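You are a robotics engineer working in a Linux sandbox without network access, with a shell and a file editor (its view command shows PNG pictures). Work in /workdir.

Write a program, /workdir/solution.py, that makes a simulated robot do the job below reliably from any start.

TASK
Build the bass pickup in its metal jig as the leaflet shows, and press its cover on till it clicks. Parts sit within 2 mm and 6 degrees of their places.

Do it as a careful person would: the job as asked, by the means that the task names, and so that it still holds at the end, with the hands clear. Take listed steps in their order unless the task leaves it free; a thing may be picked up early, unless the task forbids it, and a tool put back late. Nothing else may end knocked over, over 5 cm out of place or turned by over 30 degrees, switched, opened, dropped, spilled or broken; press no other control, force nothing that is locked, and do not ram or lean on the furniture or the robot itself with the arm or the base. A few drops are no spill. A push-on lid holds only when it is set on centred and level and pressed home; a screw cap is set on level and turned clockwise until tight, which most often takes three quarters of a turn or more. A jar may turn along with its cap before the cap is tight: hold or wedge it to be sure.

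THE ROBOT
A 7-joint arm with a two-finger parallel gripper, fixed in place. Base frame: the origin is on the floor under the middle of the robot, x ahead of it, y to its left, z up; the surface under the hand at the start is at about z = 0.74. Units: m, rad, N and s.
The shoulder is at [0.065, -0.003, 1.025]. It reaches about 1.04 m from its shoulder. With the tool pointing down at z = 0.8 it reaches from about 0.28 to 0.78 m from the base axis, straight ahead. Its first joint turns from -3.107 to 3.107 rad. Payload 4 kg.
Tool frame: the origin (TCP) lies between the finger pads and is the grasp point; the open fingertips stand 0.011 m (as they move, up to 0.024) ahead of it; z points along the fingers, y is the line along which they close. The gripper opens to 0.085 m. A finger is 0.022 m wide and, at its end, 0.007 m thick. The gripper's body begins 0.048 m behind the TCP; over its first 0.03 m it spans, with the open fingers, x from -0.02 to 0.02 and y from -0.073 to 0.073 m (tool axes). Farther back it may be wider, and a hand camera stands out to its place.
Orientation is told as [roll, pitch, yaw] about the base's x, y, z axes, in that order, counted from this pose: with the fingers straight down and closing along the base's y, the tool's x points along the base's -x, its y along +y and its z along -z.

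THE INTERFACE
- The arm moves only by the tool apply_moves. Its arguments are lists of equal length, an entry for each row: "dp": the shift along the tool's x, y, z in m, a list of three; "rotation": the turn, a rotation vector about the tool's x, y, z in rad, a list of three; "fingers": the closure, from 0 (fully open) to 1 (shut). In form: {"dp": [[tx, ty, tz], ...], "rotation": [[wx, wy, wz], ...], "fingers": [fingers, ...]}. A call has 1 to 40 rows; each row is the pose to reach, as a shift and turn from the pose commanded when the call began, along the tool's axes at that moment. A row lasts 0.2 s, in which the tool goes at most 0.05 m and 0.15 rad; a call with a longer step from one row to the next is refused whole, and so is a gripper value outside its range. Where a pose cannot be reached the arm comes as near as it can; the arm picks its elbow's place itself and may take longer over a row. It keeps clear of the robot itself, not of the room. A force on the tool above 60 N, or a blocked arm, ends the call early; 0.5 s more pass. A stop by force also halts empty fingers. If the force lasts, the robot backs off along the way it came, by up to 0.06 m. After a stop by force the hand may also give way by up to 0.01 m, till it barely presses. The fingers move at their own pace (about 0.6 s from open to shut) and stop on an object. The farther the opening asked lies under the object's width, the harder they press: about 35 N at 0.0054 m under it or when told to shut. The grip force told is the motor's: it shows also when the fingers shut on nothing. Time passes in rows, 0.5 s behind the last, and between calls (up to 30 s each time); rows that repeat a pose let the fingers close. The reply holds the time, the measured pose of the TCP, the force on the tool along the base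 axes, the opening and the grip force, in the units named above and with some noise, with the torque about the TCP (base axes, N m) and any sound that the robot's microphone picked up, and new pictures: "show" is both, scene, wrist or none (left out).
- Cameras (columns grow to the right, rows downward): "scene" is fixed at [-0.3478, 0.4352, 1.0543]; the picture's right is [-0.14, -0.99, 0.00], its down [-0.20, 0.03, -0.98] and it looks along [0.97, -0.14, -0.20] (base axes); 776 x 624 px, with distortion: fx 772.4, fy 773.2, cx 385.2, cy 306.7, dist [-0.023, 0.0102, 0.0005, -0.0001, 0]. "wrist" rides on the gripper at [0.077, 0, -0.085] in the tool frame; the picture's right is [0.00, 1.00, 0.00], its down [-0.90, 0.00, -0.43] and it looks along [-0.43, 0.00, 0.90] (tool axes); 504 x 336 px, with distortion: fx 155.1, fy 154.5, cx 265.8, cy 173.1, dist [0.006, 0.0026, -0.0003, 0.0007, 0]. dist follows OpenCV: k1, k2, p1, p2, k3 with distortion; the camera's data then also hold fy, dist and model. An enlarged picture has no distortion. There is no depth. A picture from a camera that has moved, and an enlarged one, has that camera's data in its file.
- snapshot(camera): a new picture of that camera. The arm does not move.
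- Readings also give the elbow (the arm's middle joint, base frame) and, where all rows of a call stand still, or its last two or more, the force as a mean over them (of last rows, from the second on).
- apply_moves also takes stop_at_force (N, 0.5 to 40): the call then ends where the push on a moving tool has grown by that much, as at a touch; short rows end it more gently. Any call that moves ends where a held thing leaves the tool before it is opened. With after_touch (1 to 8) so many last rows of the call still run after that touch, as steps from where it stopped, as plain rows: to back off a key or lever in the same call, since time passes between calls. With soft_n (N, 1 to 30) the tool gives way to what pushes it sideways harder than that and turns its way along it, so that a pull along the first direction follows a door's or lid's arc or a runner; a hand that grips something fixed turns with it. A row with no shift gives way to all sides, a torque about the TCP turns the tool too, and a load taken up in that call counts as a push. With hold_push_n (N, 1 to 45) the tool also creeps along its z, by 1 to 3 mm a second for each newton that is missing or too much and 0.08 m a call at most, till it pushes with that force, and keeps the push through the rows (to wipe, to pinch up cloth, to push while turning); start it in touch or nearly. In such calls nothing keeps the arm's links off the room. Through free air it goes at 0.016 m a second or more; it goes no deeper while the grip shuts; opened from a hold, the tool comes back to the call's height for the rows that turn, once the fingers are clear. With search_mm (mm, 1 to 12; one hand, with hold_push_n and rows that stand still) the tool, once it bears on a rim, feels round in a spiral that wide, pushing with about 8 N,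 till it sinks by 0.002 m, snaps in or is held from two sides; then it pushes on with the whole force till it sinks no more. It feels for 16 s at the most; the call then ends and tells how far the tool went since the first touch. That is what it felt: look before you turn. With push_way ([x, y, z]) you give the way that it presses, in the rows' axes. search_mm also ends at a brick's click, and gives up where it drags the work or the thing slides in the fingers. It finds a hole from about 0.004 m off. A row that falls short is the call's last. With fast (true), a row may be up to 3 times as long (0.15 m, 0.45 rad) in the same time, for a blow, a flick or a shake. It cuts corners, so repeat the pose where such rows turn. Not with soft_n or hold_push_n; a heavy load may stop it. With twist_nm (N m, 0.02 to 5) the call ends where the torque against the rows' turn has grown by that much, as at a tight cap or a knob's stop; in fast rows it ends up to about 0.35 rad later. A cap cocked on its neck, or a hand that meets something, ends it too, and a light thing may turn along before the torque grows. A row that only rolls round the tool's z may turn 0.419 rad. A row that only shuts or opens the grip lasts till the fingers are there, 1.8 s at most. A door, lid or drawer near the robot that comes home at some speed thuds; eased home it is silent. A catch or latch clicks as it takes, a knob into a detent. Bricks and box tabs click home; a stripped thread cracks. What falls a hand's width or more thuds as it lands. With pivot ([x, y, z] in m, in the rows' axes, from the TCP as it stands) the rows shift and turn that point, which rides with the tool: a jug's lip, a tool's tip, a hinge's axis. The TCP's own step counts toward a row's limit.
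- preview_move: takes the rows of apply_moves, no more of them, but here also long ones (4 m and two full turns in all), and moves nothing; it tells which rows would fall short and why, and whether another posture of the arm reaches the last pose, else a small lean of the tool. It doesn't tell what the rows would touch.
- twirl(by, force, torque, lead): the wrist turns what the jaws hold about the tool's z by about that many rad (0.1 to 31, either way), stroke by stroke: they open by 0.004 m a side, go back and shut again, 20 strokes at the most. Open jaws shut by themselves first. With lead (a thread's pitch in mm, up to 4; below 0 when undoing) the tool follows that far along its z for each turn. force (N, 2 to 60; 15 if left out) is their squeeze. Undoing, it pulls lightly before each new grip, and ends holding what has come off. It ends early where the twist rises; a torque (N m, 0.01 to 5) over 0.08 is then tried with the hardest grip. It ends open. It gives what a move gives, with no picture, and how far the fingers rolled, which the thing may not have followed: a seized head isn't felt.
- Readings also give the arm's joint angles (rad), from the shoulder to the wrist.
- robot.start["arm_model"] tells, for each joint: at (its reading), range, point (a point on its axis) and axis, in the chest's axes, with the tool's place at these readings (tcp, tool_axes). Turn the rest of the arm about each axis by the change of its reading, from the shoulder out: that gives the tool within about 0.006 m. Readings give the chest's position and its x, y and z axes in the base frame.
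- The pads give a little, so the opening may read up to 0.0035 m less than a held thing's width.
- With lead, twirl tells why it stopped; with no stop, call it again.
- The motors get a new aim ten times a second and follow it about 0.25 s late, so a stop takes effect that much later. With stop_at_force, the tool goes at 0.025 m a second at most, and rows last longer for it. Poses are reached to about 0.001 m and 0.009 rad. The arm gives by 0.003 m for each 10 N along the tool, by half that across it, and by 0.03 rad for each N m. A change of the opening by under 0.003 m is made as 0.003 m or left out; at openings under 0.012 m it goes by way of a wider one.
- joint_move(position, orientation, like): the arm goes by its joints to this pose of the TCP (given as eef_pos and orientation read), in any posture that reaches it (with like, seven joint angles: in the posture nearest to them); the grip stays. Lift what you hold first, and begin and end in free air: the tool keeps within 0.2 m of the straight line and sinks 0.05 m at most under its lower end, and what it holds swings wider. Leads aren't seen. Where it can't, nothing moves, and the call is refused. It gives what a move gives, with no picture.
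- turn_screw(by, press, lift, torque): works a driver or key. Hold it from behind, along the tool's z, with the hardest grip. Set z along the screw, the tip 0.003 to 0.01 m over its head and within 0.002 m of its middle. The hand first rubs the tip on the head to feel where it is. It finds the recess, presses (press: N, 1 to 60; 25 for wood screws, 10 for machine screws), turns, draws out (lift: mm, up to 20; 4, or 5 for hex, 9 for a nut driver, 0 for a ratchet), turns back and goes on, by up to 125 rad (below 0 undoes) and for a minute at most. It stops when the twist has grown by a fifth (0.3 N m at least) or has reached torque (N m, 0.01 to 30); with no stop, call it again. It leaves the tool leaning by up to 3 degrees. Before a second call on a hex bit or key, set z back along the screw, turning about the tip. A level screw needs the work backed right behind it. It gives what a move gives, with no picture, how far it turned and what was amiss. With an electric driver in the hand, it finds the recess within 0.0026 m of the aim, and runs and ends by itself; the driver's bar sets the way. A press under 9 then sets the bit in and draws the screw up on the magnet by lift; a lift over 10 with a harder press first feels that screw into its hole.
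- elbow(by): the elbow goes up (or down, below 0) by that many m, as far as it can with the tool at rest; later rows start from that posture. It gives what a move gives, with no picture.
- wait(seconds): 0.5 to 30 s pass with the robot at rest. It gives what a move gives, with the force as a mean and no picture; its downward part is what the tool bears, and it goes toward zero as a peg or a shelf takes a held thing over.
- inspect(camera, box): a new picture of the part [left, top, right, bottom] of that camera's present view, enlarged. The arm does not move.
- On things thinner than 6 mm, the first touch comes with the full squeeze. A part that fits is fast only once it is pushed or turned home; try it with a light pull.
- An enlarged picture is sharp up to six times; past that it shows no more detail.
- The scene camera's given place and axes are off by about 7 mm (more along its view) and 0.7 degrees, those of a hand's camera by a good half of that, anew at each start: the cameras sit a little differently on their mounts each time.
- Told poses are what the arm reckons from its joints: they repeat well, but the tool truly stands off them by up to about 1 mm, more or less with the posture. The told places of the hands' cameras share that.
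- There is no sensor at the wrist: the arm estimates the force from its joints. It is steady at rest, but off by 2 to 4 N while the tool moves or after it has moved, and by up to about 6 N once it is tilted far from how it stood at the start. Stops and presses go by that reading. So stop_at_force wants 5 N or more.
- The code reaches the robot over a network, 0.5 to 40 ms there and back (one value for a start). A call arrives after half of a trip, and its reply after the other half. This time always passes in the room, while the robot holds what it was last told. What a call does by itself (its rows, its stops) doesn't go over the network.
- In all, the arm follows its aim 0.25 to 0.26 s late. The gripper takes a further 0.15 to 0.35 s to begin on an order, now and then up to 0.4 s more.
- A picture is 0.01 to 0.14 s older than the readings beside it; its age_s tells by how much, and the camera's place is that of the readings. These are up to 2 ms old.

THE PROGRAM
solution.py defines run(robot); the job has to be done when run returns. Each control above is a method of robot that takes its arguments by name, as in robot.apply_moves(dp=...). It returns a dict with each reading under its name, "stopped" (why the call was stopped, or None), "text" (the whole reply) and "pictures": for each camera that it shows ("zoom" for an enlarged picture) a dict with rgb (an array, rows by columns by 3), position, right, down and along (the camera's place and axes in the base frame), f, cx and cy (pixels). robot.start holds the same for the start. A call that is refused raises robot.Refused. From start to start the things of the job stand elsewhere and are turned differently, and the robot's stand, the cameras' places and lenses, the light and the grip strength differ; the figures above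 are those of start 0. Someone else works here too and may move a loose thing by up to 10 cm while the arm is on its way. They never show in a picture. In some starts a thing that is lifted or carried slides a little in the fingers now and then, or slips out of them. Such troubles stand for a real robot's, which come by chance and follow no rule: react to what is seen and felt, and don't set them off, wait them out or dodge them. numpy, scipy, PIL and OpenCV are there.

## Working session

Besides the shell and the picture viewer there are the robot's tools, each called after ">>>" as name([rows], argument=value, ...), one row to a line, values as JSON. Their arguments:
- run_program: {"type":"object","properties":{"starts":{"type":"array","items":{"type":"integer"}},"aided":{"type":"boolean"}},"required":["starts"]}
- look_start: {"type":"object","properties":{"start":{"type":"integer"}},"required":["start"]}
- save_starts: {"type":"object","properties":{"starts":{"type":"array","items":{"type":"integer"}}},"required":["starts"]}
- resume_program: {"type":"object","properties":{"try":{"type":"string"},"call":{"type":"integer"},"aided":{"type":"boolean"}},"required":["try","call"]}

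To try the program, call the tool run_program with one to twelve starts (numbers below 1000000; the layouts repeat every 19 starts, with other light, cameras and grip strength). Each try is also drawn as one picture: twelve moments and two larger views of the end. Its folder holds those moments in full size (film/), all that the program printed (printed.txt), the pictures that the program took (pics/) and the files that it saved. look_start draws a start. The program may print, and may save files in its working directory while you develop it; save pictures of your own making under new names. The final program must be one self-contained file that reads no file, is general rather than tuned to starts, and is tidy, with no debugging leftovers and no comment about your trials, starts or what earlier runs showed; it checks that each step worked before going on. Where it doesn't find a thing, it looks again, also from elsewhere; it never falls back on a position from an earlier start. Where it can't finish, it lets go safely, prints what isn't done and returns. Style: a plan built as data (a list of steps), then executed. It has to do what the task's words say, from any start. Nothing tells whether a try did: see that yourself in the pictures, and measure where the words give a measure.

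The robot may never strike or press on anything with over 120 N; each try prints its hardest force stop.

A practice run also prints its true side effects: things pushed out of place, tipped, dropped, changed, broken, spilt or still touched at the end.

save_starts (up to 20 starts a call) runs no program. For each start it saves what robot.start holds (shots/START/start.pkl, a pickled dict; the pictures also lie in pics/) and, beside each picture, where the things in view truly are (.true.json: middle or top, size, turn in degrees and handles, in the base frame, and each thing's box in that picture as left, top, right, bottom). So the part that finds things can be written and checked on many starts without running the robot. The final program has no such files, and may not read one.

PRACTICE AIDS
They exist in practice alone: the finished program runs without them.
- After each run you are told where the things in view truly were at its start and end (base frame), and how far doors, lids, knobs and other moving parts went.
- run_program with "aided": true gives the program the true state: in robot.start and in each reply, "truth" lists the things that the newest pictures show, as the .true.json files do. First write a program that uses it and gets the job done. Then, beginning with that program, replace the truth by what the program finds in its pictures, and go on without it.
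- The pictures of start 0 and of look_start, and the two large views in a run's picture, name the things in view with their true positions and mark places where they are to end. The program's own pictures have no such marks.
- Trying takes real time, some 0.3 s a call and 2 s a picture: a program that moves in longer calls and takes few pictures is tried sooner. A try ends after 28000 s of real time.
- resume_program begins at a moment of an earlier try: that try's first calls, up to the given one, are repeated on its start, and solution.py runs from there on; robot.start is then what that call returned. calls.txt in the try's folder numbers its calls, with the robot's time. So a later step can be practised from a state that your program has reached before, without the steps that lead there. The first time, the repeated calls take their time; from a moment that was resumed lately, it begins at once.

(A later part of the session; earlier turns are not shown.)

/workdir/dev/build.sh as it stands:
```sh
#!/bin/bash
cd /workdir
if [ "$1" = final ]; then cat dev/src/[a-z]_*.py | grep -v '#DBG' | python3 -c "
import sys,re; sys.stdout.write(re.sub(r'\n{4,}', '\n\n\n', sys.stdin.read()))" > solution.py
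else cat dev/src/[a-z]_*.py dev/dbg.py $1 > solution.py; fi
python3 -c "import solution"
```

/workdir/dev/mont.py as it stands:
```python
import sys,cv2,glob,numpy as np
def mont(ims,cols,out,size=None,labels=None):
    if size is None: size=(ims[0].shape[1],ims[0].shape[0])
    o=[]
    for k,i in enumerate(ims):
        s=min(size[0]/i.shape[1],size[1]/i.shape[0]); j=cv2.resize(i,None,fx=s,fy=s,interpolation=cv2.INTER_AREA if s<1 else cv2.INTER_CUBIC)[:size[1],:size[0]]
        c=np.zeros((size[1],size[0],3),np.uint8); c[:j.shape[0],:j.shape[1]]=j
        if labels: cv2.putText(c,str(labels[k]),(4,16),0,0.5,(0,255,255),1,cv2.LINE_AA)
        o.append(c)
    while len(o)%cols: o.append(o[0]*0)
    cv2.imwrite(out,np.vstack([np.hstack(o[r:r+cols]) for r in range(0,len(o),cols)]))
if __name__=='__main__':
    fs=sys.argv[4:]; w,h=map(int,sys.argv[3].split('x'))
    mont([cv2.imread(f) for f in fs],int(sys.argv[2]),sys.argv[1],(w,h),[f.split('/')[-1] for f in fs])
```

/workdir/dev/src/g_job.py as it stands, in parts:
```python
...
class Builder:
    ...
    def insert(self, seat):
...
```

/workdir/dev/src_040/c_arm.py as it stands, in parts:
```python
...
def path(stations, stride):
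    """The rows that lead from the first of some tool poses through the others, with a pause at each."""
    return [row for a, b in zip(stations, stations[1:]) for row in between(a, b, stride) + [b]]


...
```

>>> run_program(starts=[99,100,101,102,103,104,105,106,107,108,1022,1099], aided=false)

```text
start 99: the program ran to its end; ended at 539 s after 352 calls; force stops 0; side effects: none; picture: runs/043_start99/film.png
truly, at the start (base frame, m): brass baseplate middle [0.319, 0.562, 0.751], turned -42.0 degrees; grey ferrite bar middle [0.257, 0.369, 0.744], turned -28.0 degrees; wound bobbin middle [0.366, 0.269, 0.746], turned 127.0 degrees; wound bobbin middle [0.217, 0.424, 0.746], turned 32.0 degrees; steel pole piece middle [0.58, 0.181, 0.751], turned 14.0 degrees; steel pole piece middle [0.407, 0.284, 0.751], turned 22.0 degrees; steel pole piece middle [0.437, 0.156, 0.751], turned -66.0 degrees; steel pole piece middle [0.392, 0.519, 0.751], turned 80.0 degrees; steel pole piece middle [0.627, 0.382, 0.751], turned -121.0 degrees; steel pole piece middle [0.256, 0.312, 0.751], turned -130.0 degrees; steel pole piece middle [0.399, 0.152, 0.751], turned -118.0 degrees; steel pole piece middle [0.28, 0.259, 0.751], turned -108.0 degrees; cream bass pickup cover middle [0.53, 0.457, 0.751], turned 155.0 degrees; pole block middle [0.501, 0.253, 0.748], turned -45.0 degrees; hand brush middle [0.05, 0.594, 0.889], turned -43.0 degrees; bass pickup leaflet middle [0.657, 0.566, 0.873], turned -42.0 degrees
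truly, at the end (base frame, m): brass baseplate middle [0.433, 0.406, 0.769], turned 135.0 degrees; wound bobbin middle [0.441, 0.414, 0.775], turned 135.0 degrees; wound bobbin middle [0.426, 0.398, 0.775], turned 135.0 degrees; steel pole piece middle [0.419, 0.405, 0.772], turned 30.0 degrees; steel pole piece middle [0.446, 0.378, 0.772], turned 23.0 degrees; steel pole piece middle [0.434, 0.42, 0.772], turned -60.0 degrees; steel pole piece middle [0.421, 0.434, 0.772], turned 80.0 degrees; steel pole piece middle [0.405, 0.418, 0.772], turned -114.0 degrees; steel pole piece middle [0.448, 0.407, 0.772], turned -121.0 degrees; steel pole piece middle [0.432, 0.392, 0.772], turned -119.0 degrees; steel pole piece middle [0.461, 0.394, 0.772], turned -101.0 degrees; cream bass pickup cover middle [0.433, 0.406, 0.772], turned 135.0 degrees; pole block middle [0.501, 0.253, 0.748], turned -45.0 degrees
Trying to set in the ferrite bar: the ferrite bar left the fingers.
The pickup is built and its cover has clicked.

start 100: the program ran to its end; ended at 549 s after 360 calls; force stops 0; side effects: none; picture: runs/043_start100/film.png
truly, at the start (base frame, m): brass baseplate middle [0.382, 0.423, 0.751], turned -62.0 degrees; grey ferrite bar middle [0.25, 0.643, 0.744], turned -110.0 degrees; wound bobbin middle [0.517, 0.649, 0.746], turned -54.0 degrees; wound bobbin middle [0.243, 0.492, 0.746], turned 39.0 degrees; steel pole piece middle [0.529, 0.266, 0.751], turned -177.0 degrees; steel pole piece middle [0.324, 0.486, 0.751], turned 11.0 degrees; steel pole piece middle [0.22, 0.541, 0.751], turned 0.0 degrees; steel pole piece middle [0.452, 0.219, 0.751], turned -150.0 degrees; steel pole piece middle [0.641, 0.366, 0.751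], turned -88.0 degrees; steel pole piece middle [0.647, 0.412, 0.751], turned -147.0 degrees; steel pole piece middle [0.413, 0.65, 0.751], turned 65.0 degrees; steel pole piece middle [0.325, 0.367, 0.751], turned 127.0 degrees; cream bass pickup cover middle [0.592, 0.506, 0.751], turned 76.0 degrees; hand brush middle [0.05, 0.735, 0.889], turned -43.0 degrees
truly, at the end (base frame, m): brass baseplate middle [0.434, 0.547, 0.769], turned -45.0 degrees; wound bobbin middle [0.426, 0.539, 0.775], turned -45.0 degrees; wound bobbin middle [0.441, 0.555, 0.775], turned 135.0 degrees; steel pole piece middle [0.446, 0.519, 0.772], turned -177.0 degrees; steel pole piece middle [0.448, 0.548, 0.772], turned -4.0 degrees; steel pole piece middle [0.432, 0.533, 0.772], turned -29.0 degrees; steel pole piece middle [0.435, 0.562, 0.772], turned -151.0 degrees; steel pole piece middle [0.462, 0.535, 0.772], turned -89.0 degrees; steel pole piece middle [0.419, 0.546, 0.772], turned -149.0 degrees; steel pole piece middle [0.405, 0.559, 0.772], turned 87.0 degrees; steel pole piece middle [0.421, 0.575, 0.772], turned 118.0 degrees; cream bass pickup cover middle [0.434, 0.547, 0.772], turned 135.0 degrees; pole block middle [0.501, 0.395, 0.748], turned -45.0 degrees
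The pickup is built and its cover has clicked.

start 101: the program ran to its end; ended at 582 s after 359 calls; force stops 0; side effects: none; picture: runs/043_start101/film.png
truly, at the start (base frame, m): brass baseplate middle [0.222, 0.434, 0.751], turned -132.0 degrees; grey ferrite bar middle [0.306, 0.419, 0.744], turned 44.0 degrees; wound bobbin middle [0.357, 0.291, 0.746], turned -12.0 degrees; wound bobbin middle [0.248, 0.27, 0.746], turned -146.0 degrees; steel pole piece middle [0.261, 0.21, 0.751], turned -20.0 degrees; steel pole piece middle [0.47, 0.036, 0.751], turned -44.0 degrees; steel pole piece middle [0.315, 0.36, 0.751], turned 19.0 degrees; steel pole piece middle [0.447, 0.221, 0.751], turned -63.0 degrees; steel pole piece middle [0.622, 0.21, 0.751], turned -128.0 degrees; steel pole piece middle [0.155, 0.369, 0.751], turned 141.0 degrees; steel pole piece middle [0.305, 0.217, 0.751], turned 59.0 degrees; steel pole piece middle [0.342, 0.385, 0.751], turned 156.0 degrees; cream bass pickup cover middle [0.385, 0.122, 0.751], turned -58.0 degrees; pole block middle [0.501, 0.183, 0.748], turned -45.0 degrees
truly, at the end (base frame, m): brass baseplate middle [0.433, 0.335, 0.769], turned -45.0 degrees; wound bobbin middle [0.441, 0.343, 0.775], turned -45.0 degrees; wound bobbin middle [0.426, 0.328, 0.775], turned -45.0 degrees; steel pole piece middle [0.461, 0.323, 0.772], turned -32.0 degrees; steel pole piece middle [0.435, 0.35, 0.772], turned -53.0 degrees; steel pole piece middle [0.421, 0.363, 0.772], turned 34.0 degrees; steel pole piece middle [0.419, 0.334, 0.772], turned -59.0 degrees; steel pole piece middle [0.448, 0.336, 0.772], turned -117.0 degrees; steel pole piece middle [0.406, 0.347, 0.772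], turned -93.0 degrees; steel pole piece middle [0.433, 0.321, 0.772], turned 60.0 degrees; steel pole piece middle [0.446, 0.307, 0.772], turned 149.0 degrees; cream bass pickup cover middle [0.433, 0.335, 0.772], turned -45.0 degrees; pole block middle [0.501, 0.183, 0.748], turned -45.0 degrees; bass pickup leaflet middle [0.558, 0.518, 0.873], turned -57.0 degrees
The pickup is built and its cover has clicked.

start 102: the program ran to its end; ended at 559 s after 355 calls; force stops 0; side effects: none; picture: runs/043_start102/film.png
truly, at the start (base frame, m): brass baseplate middle [0.539, 0.363, 0.751], turned -49.0 degrees; grey ferrite bar middle [0.215, 0.4, 0.744], turned -106.0 degrees; wound bobbin middle [0.346, 0.257, 0.746], turned 115.0 degrees; wound bobbin middle [0.256, 0.315, 0.746], turned 118.0 degrees; steel pole piece middle [0.343, 0.133, 0.751], turned -167.0 degrees; steel pole piece middle [0.595, 0.232, 0.751], turned -9.0 degrees; steel pole piece middle [0.409, 0.415, 0.751], turned 3.0 degrees; steel pole piece middle [0.474, 0.408, 0.751], turned 144.0 degrees; steel pole piece middle [0.434, 0.033, 0.751], turned 176.0 degrees; steel pole piece middle [0.558, 0.269, 0.751], turned 99.0 degrees; steel pole piece middle [0.609, 0.103, 0.751], turned 35.0 degrees; steel pole piece middle [0.396, 0.061, 0.751], turned -101.0 degrees; cream bass pickup cover middle [0.639, 0.28, 0.751], turned -40.0 degrees; pole block middle [0.536, 0.147, 0.748], turned -45.0 degrees; hand brush middle [0.085, 0.488, 0.889], turned -43.0 degrees; bass pickup leaflet middle [0.633, 0.527, 0.873], turned -38.0 degrees
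truly, at the end (base frame, m): brass baseplate middle [0.469, 0.299, 0.769], turned -45.0 degrees; wound bobbin middle [0.477, 0.308, 0.775], turned 135.0 degrees; wound bobbin middle [0.461, 0.292, 0.775], turned -45.0 degrees; steel pole piece middle [0.457, 0.328, 0.772], turned -159.0 degrees; steel pole piece middle [0.441, 0.312, 0.772], turned 60.0 degrees; steel pole piece middle [0.468, 0.285, 0.772], turned 11.0 degrees; steel pole piece middle [0.483, 0.301, 0.772], turned 145.0 degrees; steel pole piece middle [0.497, 0.288, 0.772], turned -176.0 degrees; steel pole piece middle [0.454, 0.299, 0.772], turned 90.0 degrees; steel pole piece middle [0.481, 0.272, 0.772], turned 33.0 degrees; steel pole piece middle [0.47, 0.314, 0.772], turned -113.0 degrees; cream bass pickup cover middle [0.469, 0.299, 0.772], turned -45.0 degrees; pole block middle [0.536, 0.147, 0.748], turned -45.0 degrees
The pickup is built and its cover has clicked.

start 103: the program ran to its end; ended at 621 s after 359 calls; force stops 0; side effects: none; picture: runs/043_start103/film.png
truly, at the start (base frame, m): brass baseplate middle [0.294, 0.336, 0.751], turned 50.0 degrees; grey ferrite bar middle [0.557, 0.418, 0.744], turned 169.0 degrees; wound bobbin middle [0.249, 0.52, 0.746], turned 25.0 degrees; wound bobbin middle [0.311, 0.57, 0.746], turned -41.0 degrees; steel pole piece middle [0.122, 0.454, 0.751], turned 45.0 degrees; steel pole piece middle [0.489, 0.322, 0.751], turned 166.0 degrees; steel pole piece middle [0.415, 0.303, 0.751], turned -18.0 degrees; steel pole piece middle [0.604, 0.388, 0.751], turned 157.0 degrees; steel pole piece middle [0.306, 0.427, 0.751], turned -118.0 degrees; steel pole piece middle [0.326, 0.471, 0.751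], turned -1.0 degrees; steel pole piece middle [0.658, 0.205, 0.751], turned 71.0 degrees; steel pole piece middle [0.38, 0.53, 0.751], turned 122.0 degrees; cream bass pickup cover middle [0.355, 0.228, 0.751], turned 140.0 degrees; hand brush middle [0.05, 0.594, 0.889], turned -43.0 degrees; maple blank middle [0.038, 0.844, 0.862], turned -45.0 degrees
truly, at the end (base frame, m): brass baseplate middle [0.433, 0.406, 0.769], turned 135.0 degrees; wound bobbin middle [0.441, 0.414, 0.775], turned -45.0 degrees; wound bobbin middle [0.426, 0.398, 0.775], turned 135.0 degrees; steel pole piece middle [0.405, 0.418, 0.772], turned 120.0 degrees; steel pole piece middle [0.435, 0.42, 0.772], turned 167.0 degrees; steel pole piece middle [0.462, 0.393, 0.772], turned -12.0 degrees; steel pole piece middle [0.446, 0.378, 0.772], turned 150.0 degrees; steel pole piece middle [0.448, 0.407, 0.772], turned -120.0 degrees; steel pole piece middle [0.433, 0.391, 0.772], turned -1.0 degrees; steel pole piece middle [0.421, 0.434, 0.772], turned 70.0 degrees; steel pole piece middle [0.419, 0.404, 0.772], turned 62.0 degrees; cream bass pickup cover middle [0.433, 0.406, 0.772], turned 135.0 degrees; pole block middle [0.501, 0.253, 0.748], turned -45.0 degrees
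The pickup is built and its cover has clicked.

start 104: the program ran to its end; ended at 571 s after 371 calls; force stops 0; side effects: none; picture: runs/043_start104/film.png
truly, at the start (base frame, m): brass baseplate middle [0.268, 0.448, 0.751], turned -62.0 degrees; grey ferrite bar middle [0.155, 0.467, 0.744], turned -78.0 degrees; wound bobbin middle [0.467, 0.568, 0.746], turned 23.0 degrees; wound bobbin middle [0.349, 0.292, 0.746], turned 144.0 degrees; steel pole piece middle [0.397, 0.417, 0.751], turned 146.0 degrees; steel pole piece middle [0.312, 0.62, 0.751], turned -28.0 degrees; steel pole piece middle [0.527, 0.259, 0.751], turned -73.0 degrees; steel pole piece middle [0.502, 0.52, 0.751], turned -34.0 degrees; steel pole piece middle [0.613, 0.451, 0.751], turned 86.0 degrees; steel pole piece middle [0.479, 0.46, 0.751], turned 96.0 degrees; steel pole piece middle [0.419, 0.605, 0.751], turned -84.0 degrees; steel pole piece middle [0.441, 0.557, 0.751], turned -53.0 degrees; cream bass pickup cover middle [0.623, 0.32, 0.751], turned -23.0 degrees; pole block middle [0.465, 0.359, 0.748], turned -45.0 degrees
truly, at the end (base frame, m): brass baseplate middle [0.398, 0.512, 0.769], turned -45.0 degrees; wound bobbin middle [0.39, 0.504, 0.775], turned -45.0 degrees; wound bobbin middle [0.406, 0.52, 0.775], turned 135.0 degrees; steel pole piece middle [0.384, 0.511, 0.772], turned -151.0 degrees; steel pole piece middle [0.386, 0.54, 0.772], turned -34.0 degrees; steel pole piece middle [0.399, 0.527, 0.772], turned -87.0 degrees; steel pole piece middle [0.41, 0.484, 0.772], turned -32.0 degrees; steel pole piece middle [0.37, 0.525, 0.772], turned 84.0 degrees; steel pole piece middle [0.412, 0.513, 0.772], turned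 89.0 degrees; steel pole piece middle [0.397, 0.497, 0.772], turned -83.0 degrees; steel pole piece middle [0.426, 0.499, 0.772], turned -27.0 degrees; cream bass pickup cover middle [0.398, 0.512, 0.772], turned -45.0 degrees; pole block middle [0.465, 0.359, 0.748], turned -45.0 degrees
The pickup is built and its cover has clicked.

start 105: the program ran to its end; ended at 655 s after 406 calls; force stops 0; side effects: none; picture: runs/043_start105/film.png
truly, at the start (base frame, m): brass baseplate middle [0.462, 0.631, 0.751], turned 144.0 degrees; grey ferrite bar middle [0.36, 0.722, 0.744], turned 178.0 degrees; wound bobbin middle [0.315, 0.636, 0.746], turned 74.0 degrees; wound bobbin middle [0.195, 0.594, 0.746], turned -131.0 degrees; steel pole piece middle [0.414, 0.413, 0.751], turned 31.0 degrees; steel pole piece middle [0.586, 0.467, 0.751], turned 40.0 degrees; steel pole piece middle [0.519, 0.567, 0.751], turned -94.0 degrees; steel pole piece middle [0.29, 0.363, 0.751], turned 56.0 degrees; steel pole piece middle [0.522, 0.335, 0.751], turned -87.0 degrees; steel pole piece middle [0.241, 0.449, 0.751], turned -81.0 degrees; steel pole piece middle [0.4, 0.353, 0.751], turned -63.0 degrees; cream bass pickup cover middle [0.34, 0.455, 0.751], turned -94.0 degrees; hand brush middle [0.049, 0.735, 0.889], turned -43.0 degrees
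truly, at the end (base frame, m): brass baseplate middle [0.433, 0.547, 0.769], turned 135.0 degrees; wound bobbin middle [0.441, 0.554, 0.775], turned 135.0 degrees; wound bobbin middle [0.425, 0.539, 0.775], turned -45.0 degrees; steel pole piece middle [0.448, 0.548, 0.772], turned 32.0 degrees; steel pole piece middle [0.434, 0.561, 0.772], turned 44.0 degrees; steel pole piece middle [0.419, 0.546, 0.772], turned -58.0 degrees; steel pole piece middle [0.461, 0.534, 0.772], turned 57.0 degrees; steel pole piece middle [0.421, 0.575, 0.772], turned -92.0 degrees; steel pole piece middle [0.405, 0.559, 0.772], turned -91.0 degrees; steel pole piece middle [0.446, 0.519, 0.772], turned -91.0 degrees; steel pole piece middle [0.432, 0.532, 0.772], turned -87.0 degrees; cream bass pickup cover middle [0.433, 0.547, 0.772], turned -45.0 degrees; pole block middle [0.5, 0.395, 0.748], turned -45.0 degrees; bass pickup leaflet middle [0.587, 0.727, 0.873], turned -44.0 degrees
Trying to set in the ferrite bar: the ferrite bar has shifted too far in the fingers.
The pickup is built and its cover has clicked.

start 106: the program ran to its end; ended at 494 s after 335 calls; force stops 0; side effects: none; picture: runs/043_start106/film.png
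truly, at the start (base frame, m): brass baseplate middle [0.246, 0.644, 0.751], turned 153.0 degrees; grey ferrite bar middle [0.268, 0.37, 0.744], turned 148.0 degrees; wound bobbin middle [0.378, 0.508, 0.746], turned 144.0 degrees; wound bobbin middle [0.146, 0.456, 0.746], turned -81.0 degrees; steel pole piece middle [0.326, 0.608, 0.751], turned 151.0 degrees; steel pole piece middle [0.16, 0.342, 0.751], turned 118.0 degrees; steel pole piece middle [0.285, 0.167, 0.751], turned 64.0 degrees; steel pole piece middle [0.471, 0.251, 0.751], turned -148.0 degrees; steel pole piece middle [0.292, 0.313, 0.751], turned 68.0 degrees; steel pole piece middle [0.437, 0.433, 0.751], turned -121.0 degrees; steel pole piece middle [0.246, 0.304, 0.751], turned -167.0 degrees; steel pole piece middle [0.396, 0.391, 0.751], turned -86.0 degrees; cream bass pickup cover middle [0.48, 0.398, 0.751], turned 50.0 degrees; pole block middle [0.394, 0.289, 0.748], turned -45.0 degrees; hand brush middle [-0.057, 0.629, 0.889], turned -43.0 degrees; bass pickup leaflet middle [0.527, 0.628, 0.873], turned -56.0 degrees
truly, at the end (base frame, m): brass baseplate middle [0.327, 0.441, 0.769], turned -45.0 degrees; wound bobbin middle [0.335, 0.449, 0.775], turned 135.0 degrees; wound bobbin middle [0.32, 0.433, 0.775], turned -45.0 degrees; steel pole piece middle [0.313, 0.44, 0.772], turned 157.0 degrees; steel pole piece middle [0.356, 0.429, 0.772], turned 120.0 degrees; steel pole piece middle [0.315, 0.469, 0.772], turned 62.0 degrees; steel pole piece middle [0.327, 0.426, 0.772], turned -149.0 degrees; steel pole piece middle [0.342, 0.442, 0.772], turned 64.0 degrees; steel pole piece middle [0.329, 0.456, 0.772], turned -122.0 degrees; steel pole piece middle [0.34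, 0.413, 0.772], turned 178.0 degrees; steel pole piece middle [0.3, 0.453, 0.772], turned -87.0 degrees; cream bass pickup cover middle [0.327, 0.441, 0.772], turned 135.0 degrees; pole block middle [0.394, 0.289, 0.748], turned -45.0 degrees
The pickup is built and its cover has clicked.

start 107: the program ran to its end; ended at 488 s after 336 calls; force stops 0; side effects: none; picture: runs/043_start107/film.png
truly, at the start (base frame, m): brass baseplate middle [0.367, 0.631, 0.751], turned 22.0 degrees; grey ferrite bar middle [0.365, 0.332, 0.744], turned 121.0 degrees; wound bobbin middle [0.333, 0.457, 0.746], turned 150.0 degrees; wound bobbin middle [0.261, 0.389, 0.746], turned -67.0 degrees; steel pole piece middle [0.425, 0.546, 0.751], turned 135.0 degrees; steel pole piece middle [0.689, 0.371, 0.751], turned 77.0 degrees; steel pole piece middle [0.589, 0.386, 0.751], turned 34.0 degrees; steel pole piece middle [0.515, 0.523, 0.751], turned -2.0 degrees; steel pole piece middle [0.413, 0.355, 0.751], turned 59.0 degrees; steel pole piece middle [0.439, 0.301, 0.751], turned 65.0 degrees; steel pole piece middle [0.611, 0.487, 0.751], turned -43.0 degrees; steel pole piece middle [0.445, 0.181, 0.751], turned 123.0 degrees; cream bass pickup cover middle [0.604, 0.199, 0.751], turned 87.0 degrees; pole block middle [0.536, 0.289, 0.748], turned -45.0 degrees; bass pickup leaflet middle [0.694, 0.587, 0.873], turned -43.0 degrees
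truly, at the end (base frame, m): brass baseplate middle [0.469, 0.441, 0.769], turned 135.0 degrees; wound bobbin middle [0.476, 0.449, 0.775], turned 135.0 degrees; wound bobbin middle [0.461, 0.433, 0.775], turned -45.0 degrees; steel pole piece middle [0.468, 0.426, 0.772], turned 119.0 degrees; steel pole piece middle [0.454, 0.44, 0.772], turned 66.0 degrees; steel pole piece middle [0.456, 0.469, 0.772], turned 30.0 degrees; steel pole piece middle [0.497, 0.429, 0.772], turned -1.0 degrees; steel pole piece middle [0.469, 0.456, 0.772], turned 62.0 degrees; steel pole piece middle [0.483, 0.443, 0.772], turned 58.0 degrees; steel pole piece middle [0.441, 0.453, 0.772], turned -88.0 degrees; steel pole piece middle [0.481, 0.413, 0.772], turned 122.0 degrees; cream bass pickup cover middle [0.469, 0.441, 0.772], turned 135.0 degrees; pole block middle [0.536, 0.289, 0.748], turned -45.0 degrees; bass pickup leaflet middle [0.694, 0.587, 0.873], turned -43.0 degrees
The pickup is built and its cover has clicked.

start 108: the program ran to its end; ended at 590 s after 368 calls; force stops 0; side effects: none; picture: runs/043_start108/film.png
truly, at the start (base frame, m): brass baseplate middle [0.317, 0.767, 0.751], turned -143.0 degrees; grey ferrite bar middle [0.238, 0.448, 0.744], turned -59.0 degrees; wound bobbin middle [0.203, 0.561, 0.746], turned 49.0 degrees; wound bobbin middle [0.484, 0.581, 0.746], turned -178.0 degrees; steel pole piece middle [0.583, 0.488, 0.751], turned -14.0 degrees; steel pole piece middle [0.532, 0.443, 0.751], turned -62.0 degrees; steel pole piece middle [0.143, 0.567, 0.751], turned -126.0 degrees; steel pole piece middle [0.412, 0.247, 0.751], turned 0.0 degrees; steel pole piece middle [0.535, 0.539, 0.751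], turned 89.0 degrees; steel pole piece middle [0.385, 0.662, 0.751], turned 104.0 degrees; steel pole piece middle [0.336, 0.62, 0.751], turned -111.0 degrees; steel pole piece middle [0.295, 0.596, 0.751], turned -13.0 degrees; cream bass pickup cover middle [0.314, 0.385, 0.751], turned 26.0 degrees; pole block middle [0.465, 0.359, 0.748], turned -45.0 degrees; hand brush middle [0.014, 0.7, 0.889], turned -43.0 degrees
truly, at the end (base frame, m): brass baseplate middle [0.398, 0.511, 0.769], turned -45.0 degrees; wound bobbin middle [0.406, 0.519, 0.775], turned 136.0 degrees; wound bobbin middle [0.391, 0.504, 0.775], turned 135.0 degrees; steel pole piece middle [0.411, 0.483, 0.772], turned -28.0 degrees; steel pole piece middle [0.413, 0.513, 0.772], turned -60.0 degrees; steel pole piece middle [0.37, 0.523, 0.772], turned 43.0 degrees; steel pole piece middle [0.399, 0.526, 0.772], turned 3.0 degrees; steel pole piece middle [0.397, 0.497, 0.772], turned 86.0 degrees; steel pole piece middle [0.384, 0.51, 0.772], turned 132.0 degrees; steel pole piece middle [0.386, 0.539, 0.772], turned -118.0 degrees; steel pole piece middle [0.426, 0.5, 0.772], turned -1.0 degrees; cream bass pickup cover middle [0.398, 0.511, 0.772], turned 135.0 degrees; pole block middle [0.465, 0.359, 0.748], turned -45.0 degrees
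Trying to set in pole 4 of the front bobbin: pole 4 of the front bobbin does not go in.
The pickup is built and its cover has clicked.

start 1022: the program ran to its end; ended at 574 s after 353 calls; force stops 0; side effects: none; picture: runs/043_start1022/film.png
truly, at the start (base frame, m): grey ferrite bar middle [0.393, 0.168, 0.744], turned -6.0 degrees; wound bobbin middle [0.364, 0.294, 0.746], turned 138.0 degrees; steel pole piece middle [0.446, 0.239, 0.751], turned 154.0 degrees; steel pole piece middle [0.255, 0.378, 0.751], turned -158.0 degrees; steel pole piece middle [0.537, 0.33, 0.751], turned 111.0 degrees; steel pole piece middle [0.476, 0.074, 0.751], turned 168.0 degrees; steel pole piece middle [0.358, 0.368, 0.751], turned 156.0 degrees; steel pole piece middle [0.429, 0.212, 0.751], turned -37.0 degrees; steel pole piece middle [0.309, 0.37, 0.751], turned -107.0 degrees; steel pole piece middle [0.444, 0.285, 0.751], turned -100.0 degrees; cream bass pickup cover middle [0.657, 0.147, 0.751], turned 38.0 degrees; pole block middle [0.536, 0.218, 0.748], turned -45.0 degrees
truly, at the end (base frame, m): brass baseplate middle [0.469, 0.37, 0.769], turned -45.0 degrees; wound bobbin middle [0.461, 0.363, 0.775], turned 135.0 degrees; wound bobbin middle [0.476, 0.378, 0.775], turned 135.0 degrees; steel pole piece middle [0.468, 0.356, 0.772], turned 147.0 degrees; steel pole piece middle [0.454, 0.369, 0.772], turned -89.0 degrees; steel pole piece middle [0.441, 0.383, 0.772], turned 112.0 degrees; steel pole piece middle [0.47, 0.385, 0.772], turned 179.0 degrees; steel pole piece middle [0.496, 0.358, 0.772], turned 147.0 degrees; steel pole piece middle [0.481, 0.343, 0.772], turned 4.0 degrees; steel pole piece middle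 [0.483, 0.371, 0.772], turned -102.0 degrees; steel pole piece middle [0.457, 0.398, 0.772], turned -104.0 degrees; cream bass pickup cover middle [0.469, 0.37, 0.772], turned 135.0 degrees; pole block middle [0.536, 0.218, 0.748], turned -45.0 degrees; bass pickup leaflet middle [0.71, 0.489, 0.873], turned -57.0 degrees
The pickup is built and its cover has clicked.

start 1099: the program ran to its end; ended at 765 s after 425 calls; force stops 0; side effects: none; picture: runs/043_start1099/film.png
truly, at the start (base frame, m): brass baseplate middle [0.338, 0.609, 0.751], turned 15.0 degrees; grey ferrite bar middle [0.271, 0.47, 0.744], turned 26.0 degrees; wound bobbin middle [0.206, 0.586, 0.746], turned -150.0 degrees; wound bobbin middle [0.362, 0.329, 0.746], turned -121.0 degrees; steel pole piece middle [0.56, 0.593, 0.751], turned 7.0 degrees; steel pole piece middle [0.218, 0.536, 0.751], turned 170.0 degrees; steel pole piece middle [0.678, 0.331, 0.751], turned 6.0 degrees; steel pole piece middle [0.464, 0.409, 0.751], turned 25.0 degrees; steel pole piece middle [0.645, 0.358, 0.751], turned 57.0 degrees; steel pole piece middle [0.556, 0.545, 0.751], turned -143.0 degrees; steel pole piece middle [0.649, 0.5, 0.751], turned 65.0 degrees; steel pole piece middle [0.383, 0.422, 0.751], turned -62.0 degrees; cream bass pickup cover middle [0.605, 0.465, 0.751], turned -36.0 degrees
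truly, at the end (base frame, m): brass baseplate middle [0.469, 0.512, 0.769], turned -45.0 degrees; wound bobbin middle [0.461, 0.504, 0.775], turned -45.0 degrees; wound bobbin middle [0.476, 0.519, 0.775], turned -45.0 degrees; steel pole piece middle [0.454, 0.511, 0.772], turned 36.0 degrees; steel pole piece middle [0.468, 0.497, 0.772], turned -35.0 degrees; steel pole piece middle [0.497, 0.499, 0.772], turned -5.0 degrees; steel pole piece middle [0.456, 0.54, 0.772], turned 41.0 degrees; steel pole piece middle [0.483, 0.513, 0.772], turned 60.0 degrees; steel pole piece middle [0.481, 0.484, 0.772], turned -107.0 degrees; steel pole piece middle [0.441, 0.524, 0.772], turned 62.0 degrees; steel pole piece middle [0.47, 0.526, 0.772], turned -66.0 degrees; cream bass pickup cover middle [0.469, 0.512, 0.772], turned -45.0 degrees; pole block middle [0.536, 0.359, 0.748], turned -45.0 degrees; bass pickup leaflet middle [0.666, 0.674, 0.873], turned -47.0 degrees
Trying to set in the ferrite bar: the ferrite bar left the fingers.
Trying to set in the ferrite bar: the fingers did not close on the ferrite bar.
Trying to set in pole 4 of the front bobbin: the pole piece left the fingers.
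The pickup is built and its cover has clicked.
```

View /workdir/runs/043_start108/film.png

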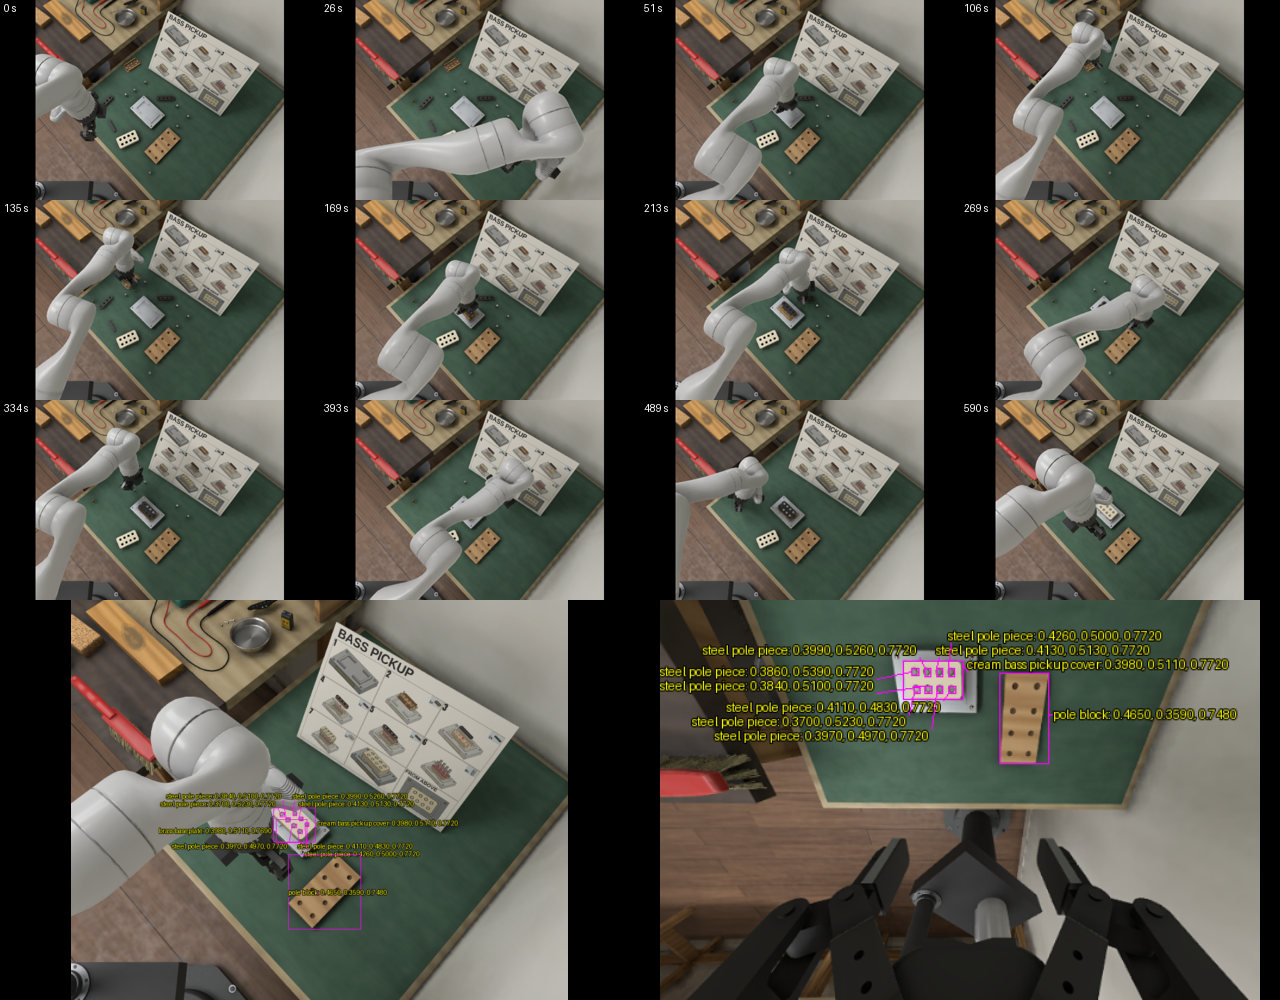

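```bash
cd /workdir; cp solution.py dev/final_043.py; cp -r dev/src dev/src_043; ls runs/043_start108 | head; grep -n -i 'search' runs/043_start*/calls.txt runs/042_start*/calls.txt | cut -c1-220; ls runs/043_start108/pics | tail -40 | tr '\n' ' '; cat dev/pics.py
```

```text
calls.txt
film
film.png
pics
printed.txt
solution.py
285_zoom.json 285_zoom.png 293_zoom.json 293_zoom.png 295_zoom.json 295_zoom.png 300_zoom.json 300_zoom.png 308_zoom.json 308_zoom.png 315_zoom.json 315_zoom.png 317_zoom.json 317_zoom.png 323_zoom.json 323_zoom.png 331_zoom.json 331_zoom.png 347_zoom.json 347_zoom.png 354_zoom.json 354_zoom.png 357_zoom.json 357_zoom.png 362_zoom.json 362_zoom.png 364_zoom.json 364_zoom.png 369_zoom.json 369_zoom.png 377_zoom.json 377_zoom.png 384_zoom.json 384_zoom.png 386_zoom.json 386_zoom.png 389_zoom.json 389_zoom.png 392_zoom.json 392_zoom.png import sys,glob
sys.path.insert(0,'/workdir/dev')
from mont import *
# usage: pics.py run:n,n,... [cols]
ims=[];lab=[]
for a in sys.argv[1:]:
    run,ns=a.split(':'); F=sorted(glob.glob(f'/workdir/runs/{run}/pics/*_zoom.png'),key=lambda f:int(f.split('/')[-1].split('_')[0]))
    for n in ns.split(','):
        ims.append(cv2.imread(F[int(n)-1])); lab.append(f'{run} p{n}')
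mont(ims,min(len(ims),3 if len(ims)<=9 else 4),'/workdir/v/a.png',(504,336) if len(ims)<=9 else (420,280),lab)
```

```bash
cd /workdir; sed -n 315,348p runs/043_start108/calls.txt | cut -c1-330; python3 - <<'E'
import sys,cv2
sys.path.insert(0,'/workdir/dev')
from mont import *
ns=[347,354,357,362,364,369]
mont([cv2.imread(f'runs/043_start108/pics/{n}_zoom.png') for n in ns],3,'v/a.png',(504,336),[str(n) for n in ns])
E
```

```text
315 514.4 s apply_moves
316 514.4 s inspect
317 515.5 s apply_moves
318 515.6 s inspect
319 516.9 s apply_moves
320 522.1 s apply_moves
321 523.4 s apply_moves
322 524.5 s apply_moves
323 524.5 s inspect
324 525.8 s apply_moves
325 525.8 s inspect
326 527.0 s apply_moves
327 530.2 s apply_moves
328 531.5 s apply_moves
329 533.0 s apply_moves
330 533.0 s inspect
331 534.6 s apply_moves
332 536.7 s apply_moves
333 537.6 s apply_moves
334 538.9 s apply_moves
335 543.3 s apply_moves
336 545.2 s apply_moves
337 545.2 s inspect
338 547.2 s apply_moves
339 548.3 s apply_moves
340 550.4 s apply_moves
341 552.1 s apply_moves
342 554.0 s apply_moves
343 558.2 s apply_moves
344 558.2 s inspect
345 559.2 s apply_moves
346 559.2 s inspect
347 560.5 s apply_moves
348 562.2 s apply_moves
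```

View /workdir/v/a.png

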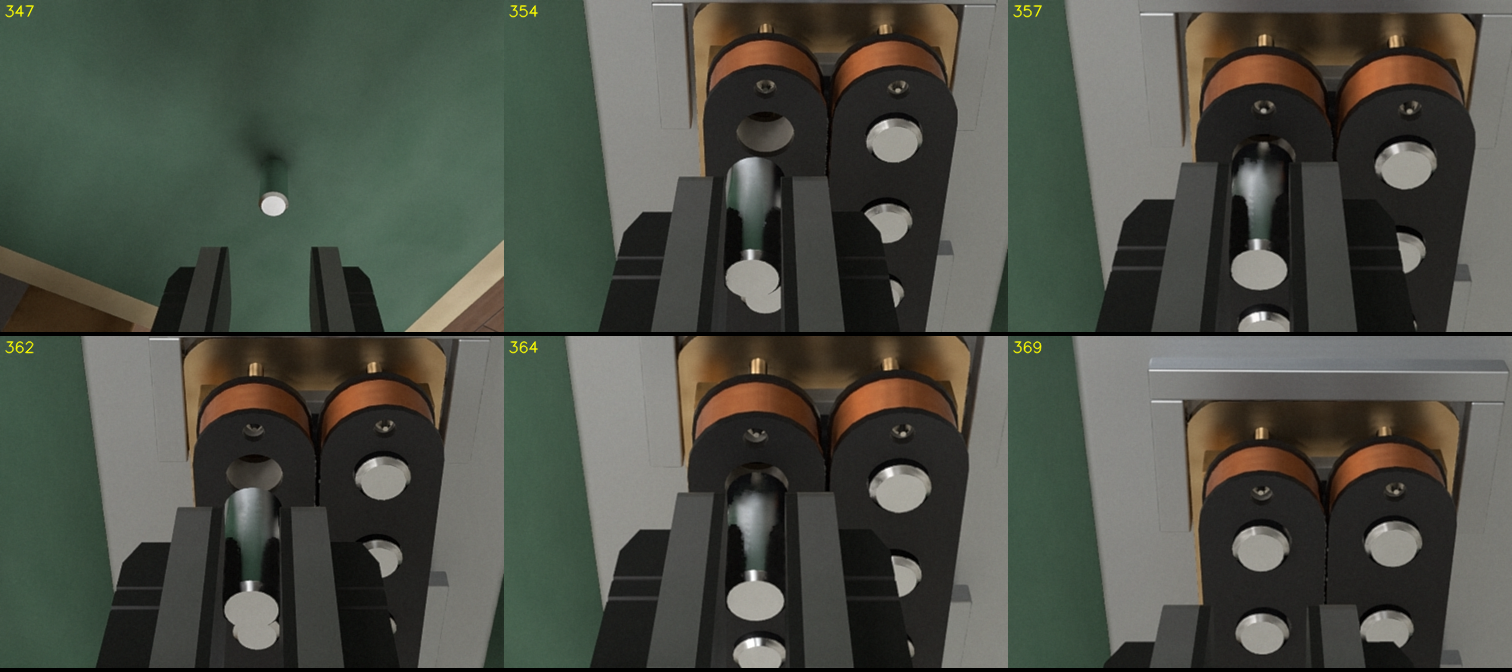

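```bash
cd /workdir; dev/build.sh; cat dev/lg.sh dev/lg2.sh; cat dev/dbg.py
```

```text
#!/bin/bash
# key events of a run
grep "CHAOS\|retrieve\|PRINT T\|PRINT N\|cand.*True\|aside\|Error\|real time\|look.*None${2:+\\|$2}" /workdir/runs/$1/dbg.txt | sed -E 's/Trying to set in//; s/(\.[0-9])[0-9]/\1/g; s/  +/ /g; s/\[ /[/g' | cut -c1-${W:-120}
#!/bin/bash
grep "CHAOS\|retrieve\|PRINT T\|PRINT N\|aside\|Error\|look.*False\|look.*None\|pick.*cost [1-9][0-9]\|push\|   ! ${2:+\\|$2}" /workdir/runs/$1/dbg.txt | sed -E 's/Trying to set in//; s/([0-9])\.[0-9]*/\1/g; s/  +/ /g; s/\[ /[/g; s/-0/0/g' | cut -c1-${W:-110}


# ---- development harness
import pickle, traceback, builtins, time as _time
np.set_printoptions(precision=2, suppress=True, linewidth=200)
_LOG = dict(log=[], states=[], truth=[]); _OUT = []; _CALLS = [0]
def sv(T):
    v = to_vector(T); return np.r_[v[:3] / MM, v[3:] / DEG]
def dbg(*a, keep=None):
    _OUT.append(f'[{_CALLS[0]}/p{len(_LOG["log"])}] ' + ' '.join(str(x) for x in a))
    if keep is not None:
        _LOG.update(mount=keep.arm.mount, jig=keep.jig.pose, loose=[(t.shape.name, t.pose) for t in keep.loose])
def print(*a):
    dbg('PRINT', *a)
    if not str(a[0]).startswith('strays'): builtins.print(*a)
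_look = Arm.look
def _logged_look(self, points=None):
    p = _look(self, points); _CALLS[0] += 1
    _LOG['log'].append(dict(tag='over' if points is None else 'zoom', tool=p.tool, opening=p.opening, f=p.f, cx=p.centre[0] + .5, cy=p.centre[1] + .5, call=_CALLS[0]))
    _LOG.setdefault('m0', self.mount); _LOG['mount'] = self.mount
    return p
Arm.look = _logged_look
_take = Arm.take_readings
def _logged_take(self, reply):
    _take(self, reply); _CALLS[0] += hasattr(self, 'aim')
    if reply.get('stopped') or 'heard' in reply or 'short' in reply['text']: dbg('   !', reply.get('stopped'), reply.get('heard'), reply['text'][:300].split('time:')[0].replace('\n', ' | '))
    if 'truth' in reply: _LOG['truth'].append((_CALLS[0], reply['truth']))
Arm.take_readings = _logged_take
_run = run
def run(robot):
    t0 = _time.time()
    try: _run(robot)
    except Exception: dbg(traceback.format_exc()); builtins.print(traceback.format_exc()[-400:])
    finally:
        dbg('real time', round(_time.time() - t0), 'cpu', round(_time.process_time()))
        open('dbg.txt', 'w').write('\n'.join(_OUT) + '\n'); pickle.dump(_LOG, open('log.pkl', 'wb'))
LOOSE_SHAPES = [s for s in SIGNS if s is not JIG]
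```

>>> run_program(starts=[108,1023], aided=true)

```text
start 108: the program ran to its end; ended at 623 s after 379 calls; force stops 0; side effects: none; picture: runs/044_start108/film.png
truly, at the start (base frame, m): brass baseplate middle [0.317, 0.767, 0.751], turned -143.0 degrees; grey ferrite bar middle [0.238, 0.448, 0.744], turned -59.0 degrees; wound bobbin middle [0.203, 0.561, 0.746], turned 49.0 degrees; wound bobbin middle [0.484, 0.581, 0.746], turned -178.0 degrees; steel pole piece middle [0.583, 0.488, 0.751], turned -14.0 degrees; steel pole piece middle [0.532, 0.443, 0.751], turned -62.0 degrees; steel pole piece middle [0.143, 0.567, 0.751], turned -126.0 degrees; steel pole piece middle [0.412, 0.247, 0.751], turned 0.0 degrees; steel pole piece middle [0.535, 0.539, 0.751], turned 89.0 degrees; steel pole piece middle [0.385, 0.662, 0.751], turned 104.0 degrees; steel pole piece middle [0.336, 0.62, 0.751], turned -111.0 degrees; steel pole piece middle [0.295, 0.596, 0.751], turned -13.0 degrees; cream bass pickup cover middle [0.314, 0.385, 0.751], turned 26.0 degrees; pole block middle [0.465, 0.359, 0.748], turned -45.0 degrees; hand brush middle [0.014, 0.7, 0.889], turned -43.0 degrees
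truly, at the end (base frame, m): brass baseplate middle [0.398, 0.512, 0.769], turned -45.0 degrees; wound bobbin middle [0.406, 0.52, 0.775], turned 135.0 degrees; wound bobbin middle [0.39, 0.504, 0.775], turned 135.0 degrees; steel pole piece middle [0.41, 0.484, 0.772], turned -24.0 degrees; steel pole piece middle [0.413, 0.513, 0.772], turned -65.0 degrees; steel pole piece middle [0.37, 0.524, 0.772], turned 61.0 degrees; steel pole piece middle [0.399, 0.526, 0.772], turned 0.0 degrees; steel pole piece middle [0.397, 0.497, 0.772], turned 116.0 degrees; steel pole piece middle [0.383, 0.511, 0.772], turned 122.0 degrees; steel pole piece middle [0.386, 0.54, 0.772], turned -122.0 degrees; steel pole piece middle [0.426, 0.499, 0.772], turned -1.0 degrees; cream bass pickup cover middle [0.398, 0.512, 0.772], turned 135.0 degrees; pole block middle [0.465, 0.359, 0.748], turned -45.0 degrees
Trying to set in pole 4 of the front bobbin: the pole piece left the fingers.
The pickup is built and its cover has clicked.

start 1023: the program ran to its end; ended at 738 s after 411 calls; force stops 0; side effects: none; picture: runs/044_start1023/film.png
truly, at the start (base frame, m): brass baseplate middle [0.338, 0.609, 0.751], turned 15.0 degrees; grey ferrite bar middle [0.271, 0.47, 0.744], turned 26.0 degrees; wound bobbin middle [0.206, 0.586, 0.746], turned -150.0 degrees; wound bobbin middle [0.362, 0.329, 0.746], turned -121.0 degrees; steel pole piece middle [0.56, 0.593, 0.751], turned 7.0 degrees; steel pole piece middle [0.218, 0.536, 0.751], turned 170.0 degrees; steel pole piece middle [0.678, 0.331, 0.751], turned 6.0 degrees; steel pole piece middle [0.464, 0.409, 0.751], turned 25.0 degrees; steel pole piece middle [0.645, 0.358, 0.751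], turned 57.0 degrees; steel pole piece middle [0.556, 0.545, 0.751], turned -143.0 degrees; steel pole piece middle [0.649, 0.5, 0.751], turned 65.0 degrees; steel pole piece middle [0.383, 0.422, 0.751], turned -62.0 degrees; cream bass pickup cover middle [0.605, 0.465, 0.751], turned -36.0 degrees; pole block middle [0.536, 0.359, 0.748], turned -45.0 degrees
truly, at the end (base frame, m): brass baseplate middle [0.469, 0.511, 0.769], turned -45.0 degrees; wound bobbin middle [0.461, 0.504, 0.775], turned -45.0 degrees; wound bobbin middle [0.477, 0.519, 0.775], turned -45.0 degrees; steel pole piece middle [0.441, 0.524, 0.772], turned -131.0 degrees; steel pole piece middle [0.468, 0.497, 0.772], turned -28.0 degrees; steel pole piece middle [0.47, 0.526, 0.772], turned -3.0 degrees; steel pole piece middle [0.483, 0.513, 0.772], turned 32.0 degrees; steel pole piece middle [0.457, 0.539, 0.772], turned 59.0 degrees; steel pole piece middle [0.481, 0.484, 0.772], turned -117.0 degrees; steel pole piece middle [0.454, 0.511, 0.772], turned 56.0 degrees; steel pole piece middle [0.497, 0.499, 0.772], turned -61.0 degrees; cream bass pickup cover middle [0.469, 0.511, 0.772], turned -45.0 degrees; pole block middle [0.536, 0.359, 0.748], turned -45.0 degrees; bass pickup leaflet middle [0.666, 0.674, 0.873], turned -47.0 degrees
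Trying to set in pole 3 of the front bobbin: the pole piece left the fingers.
The pickup is built and its cover has clicked.
```

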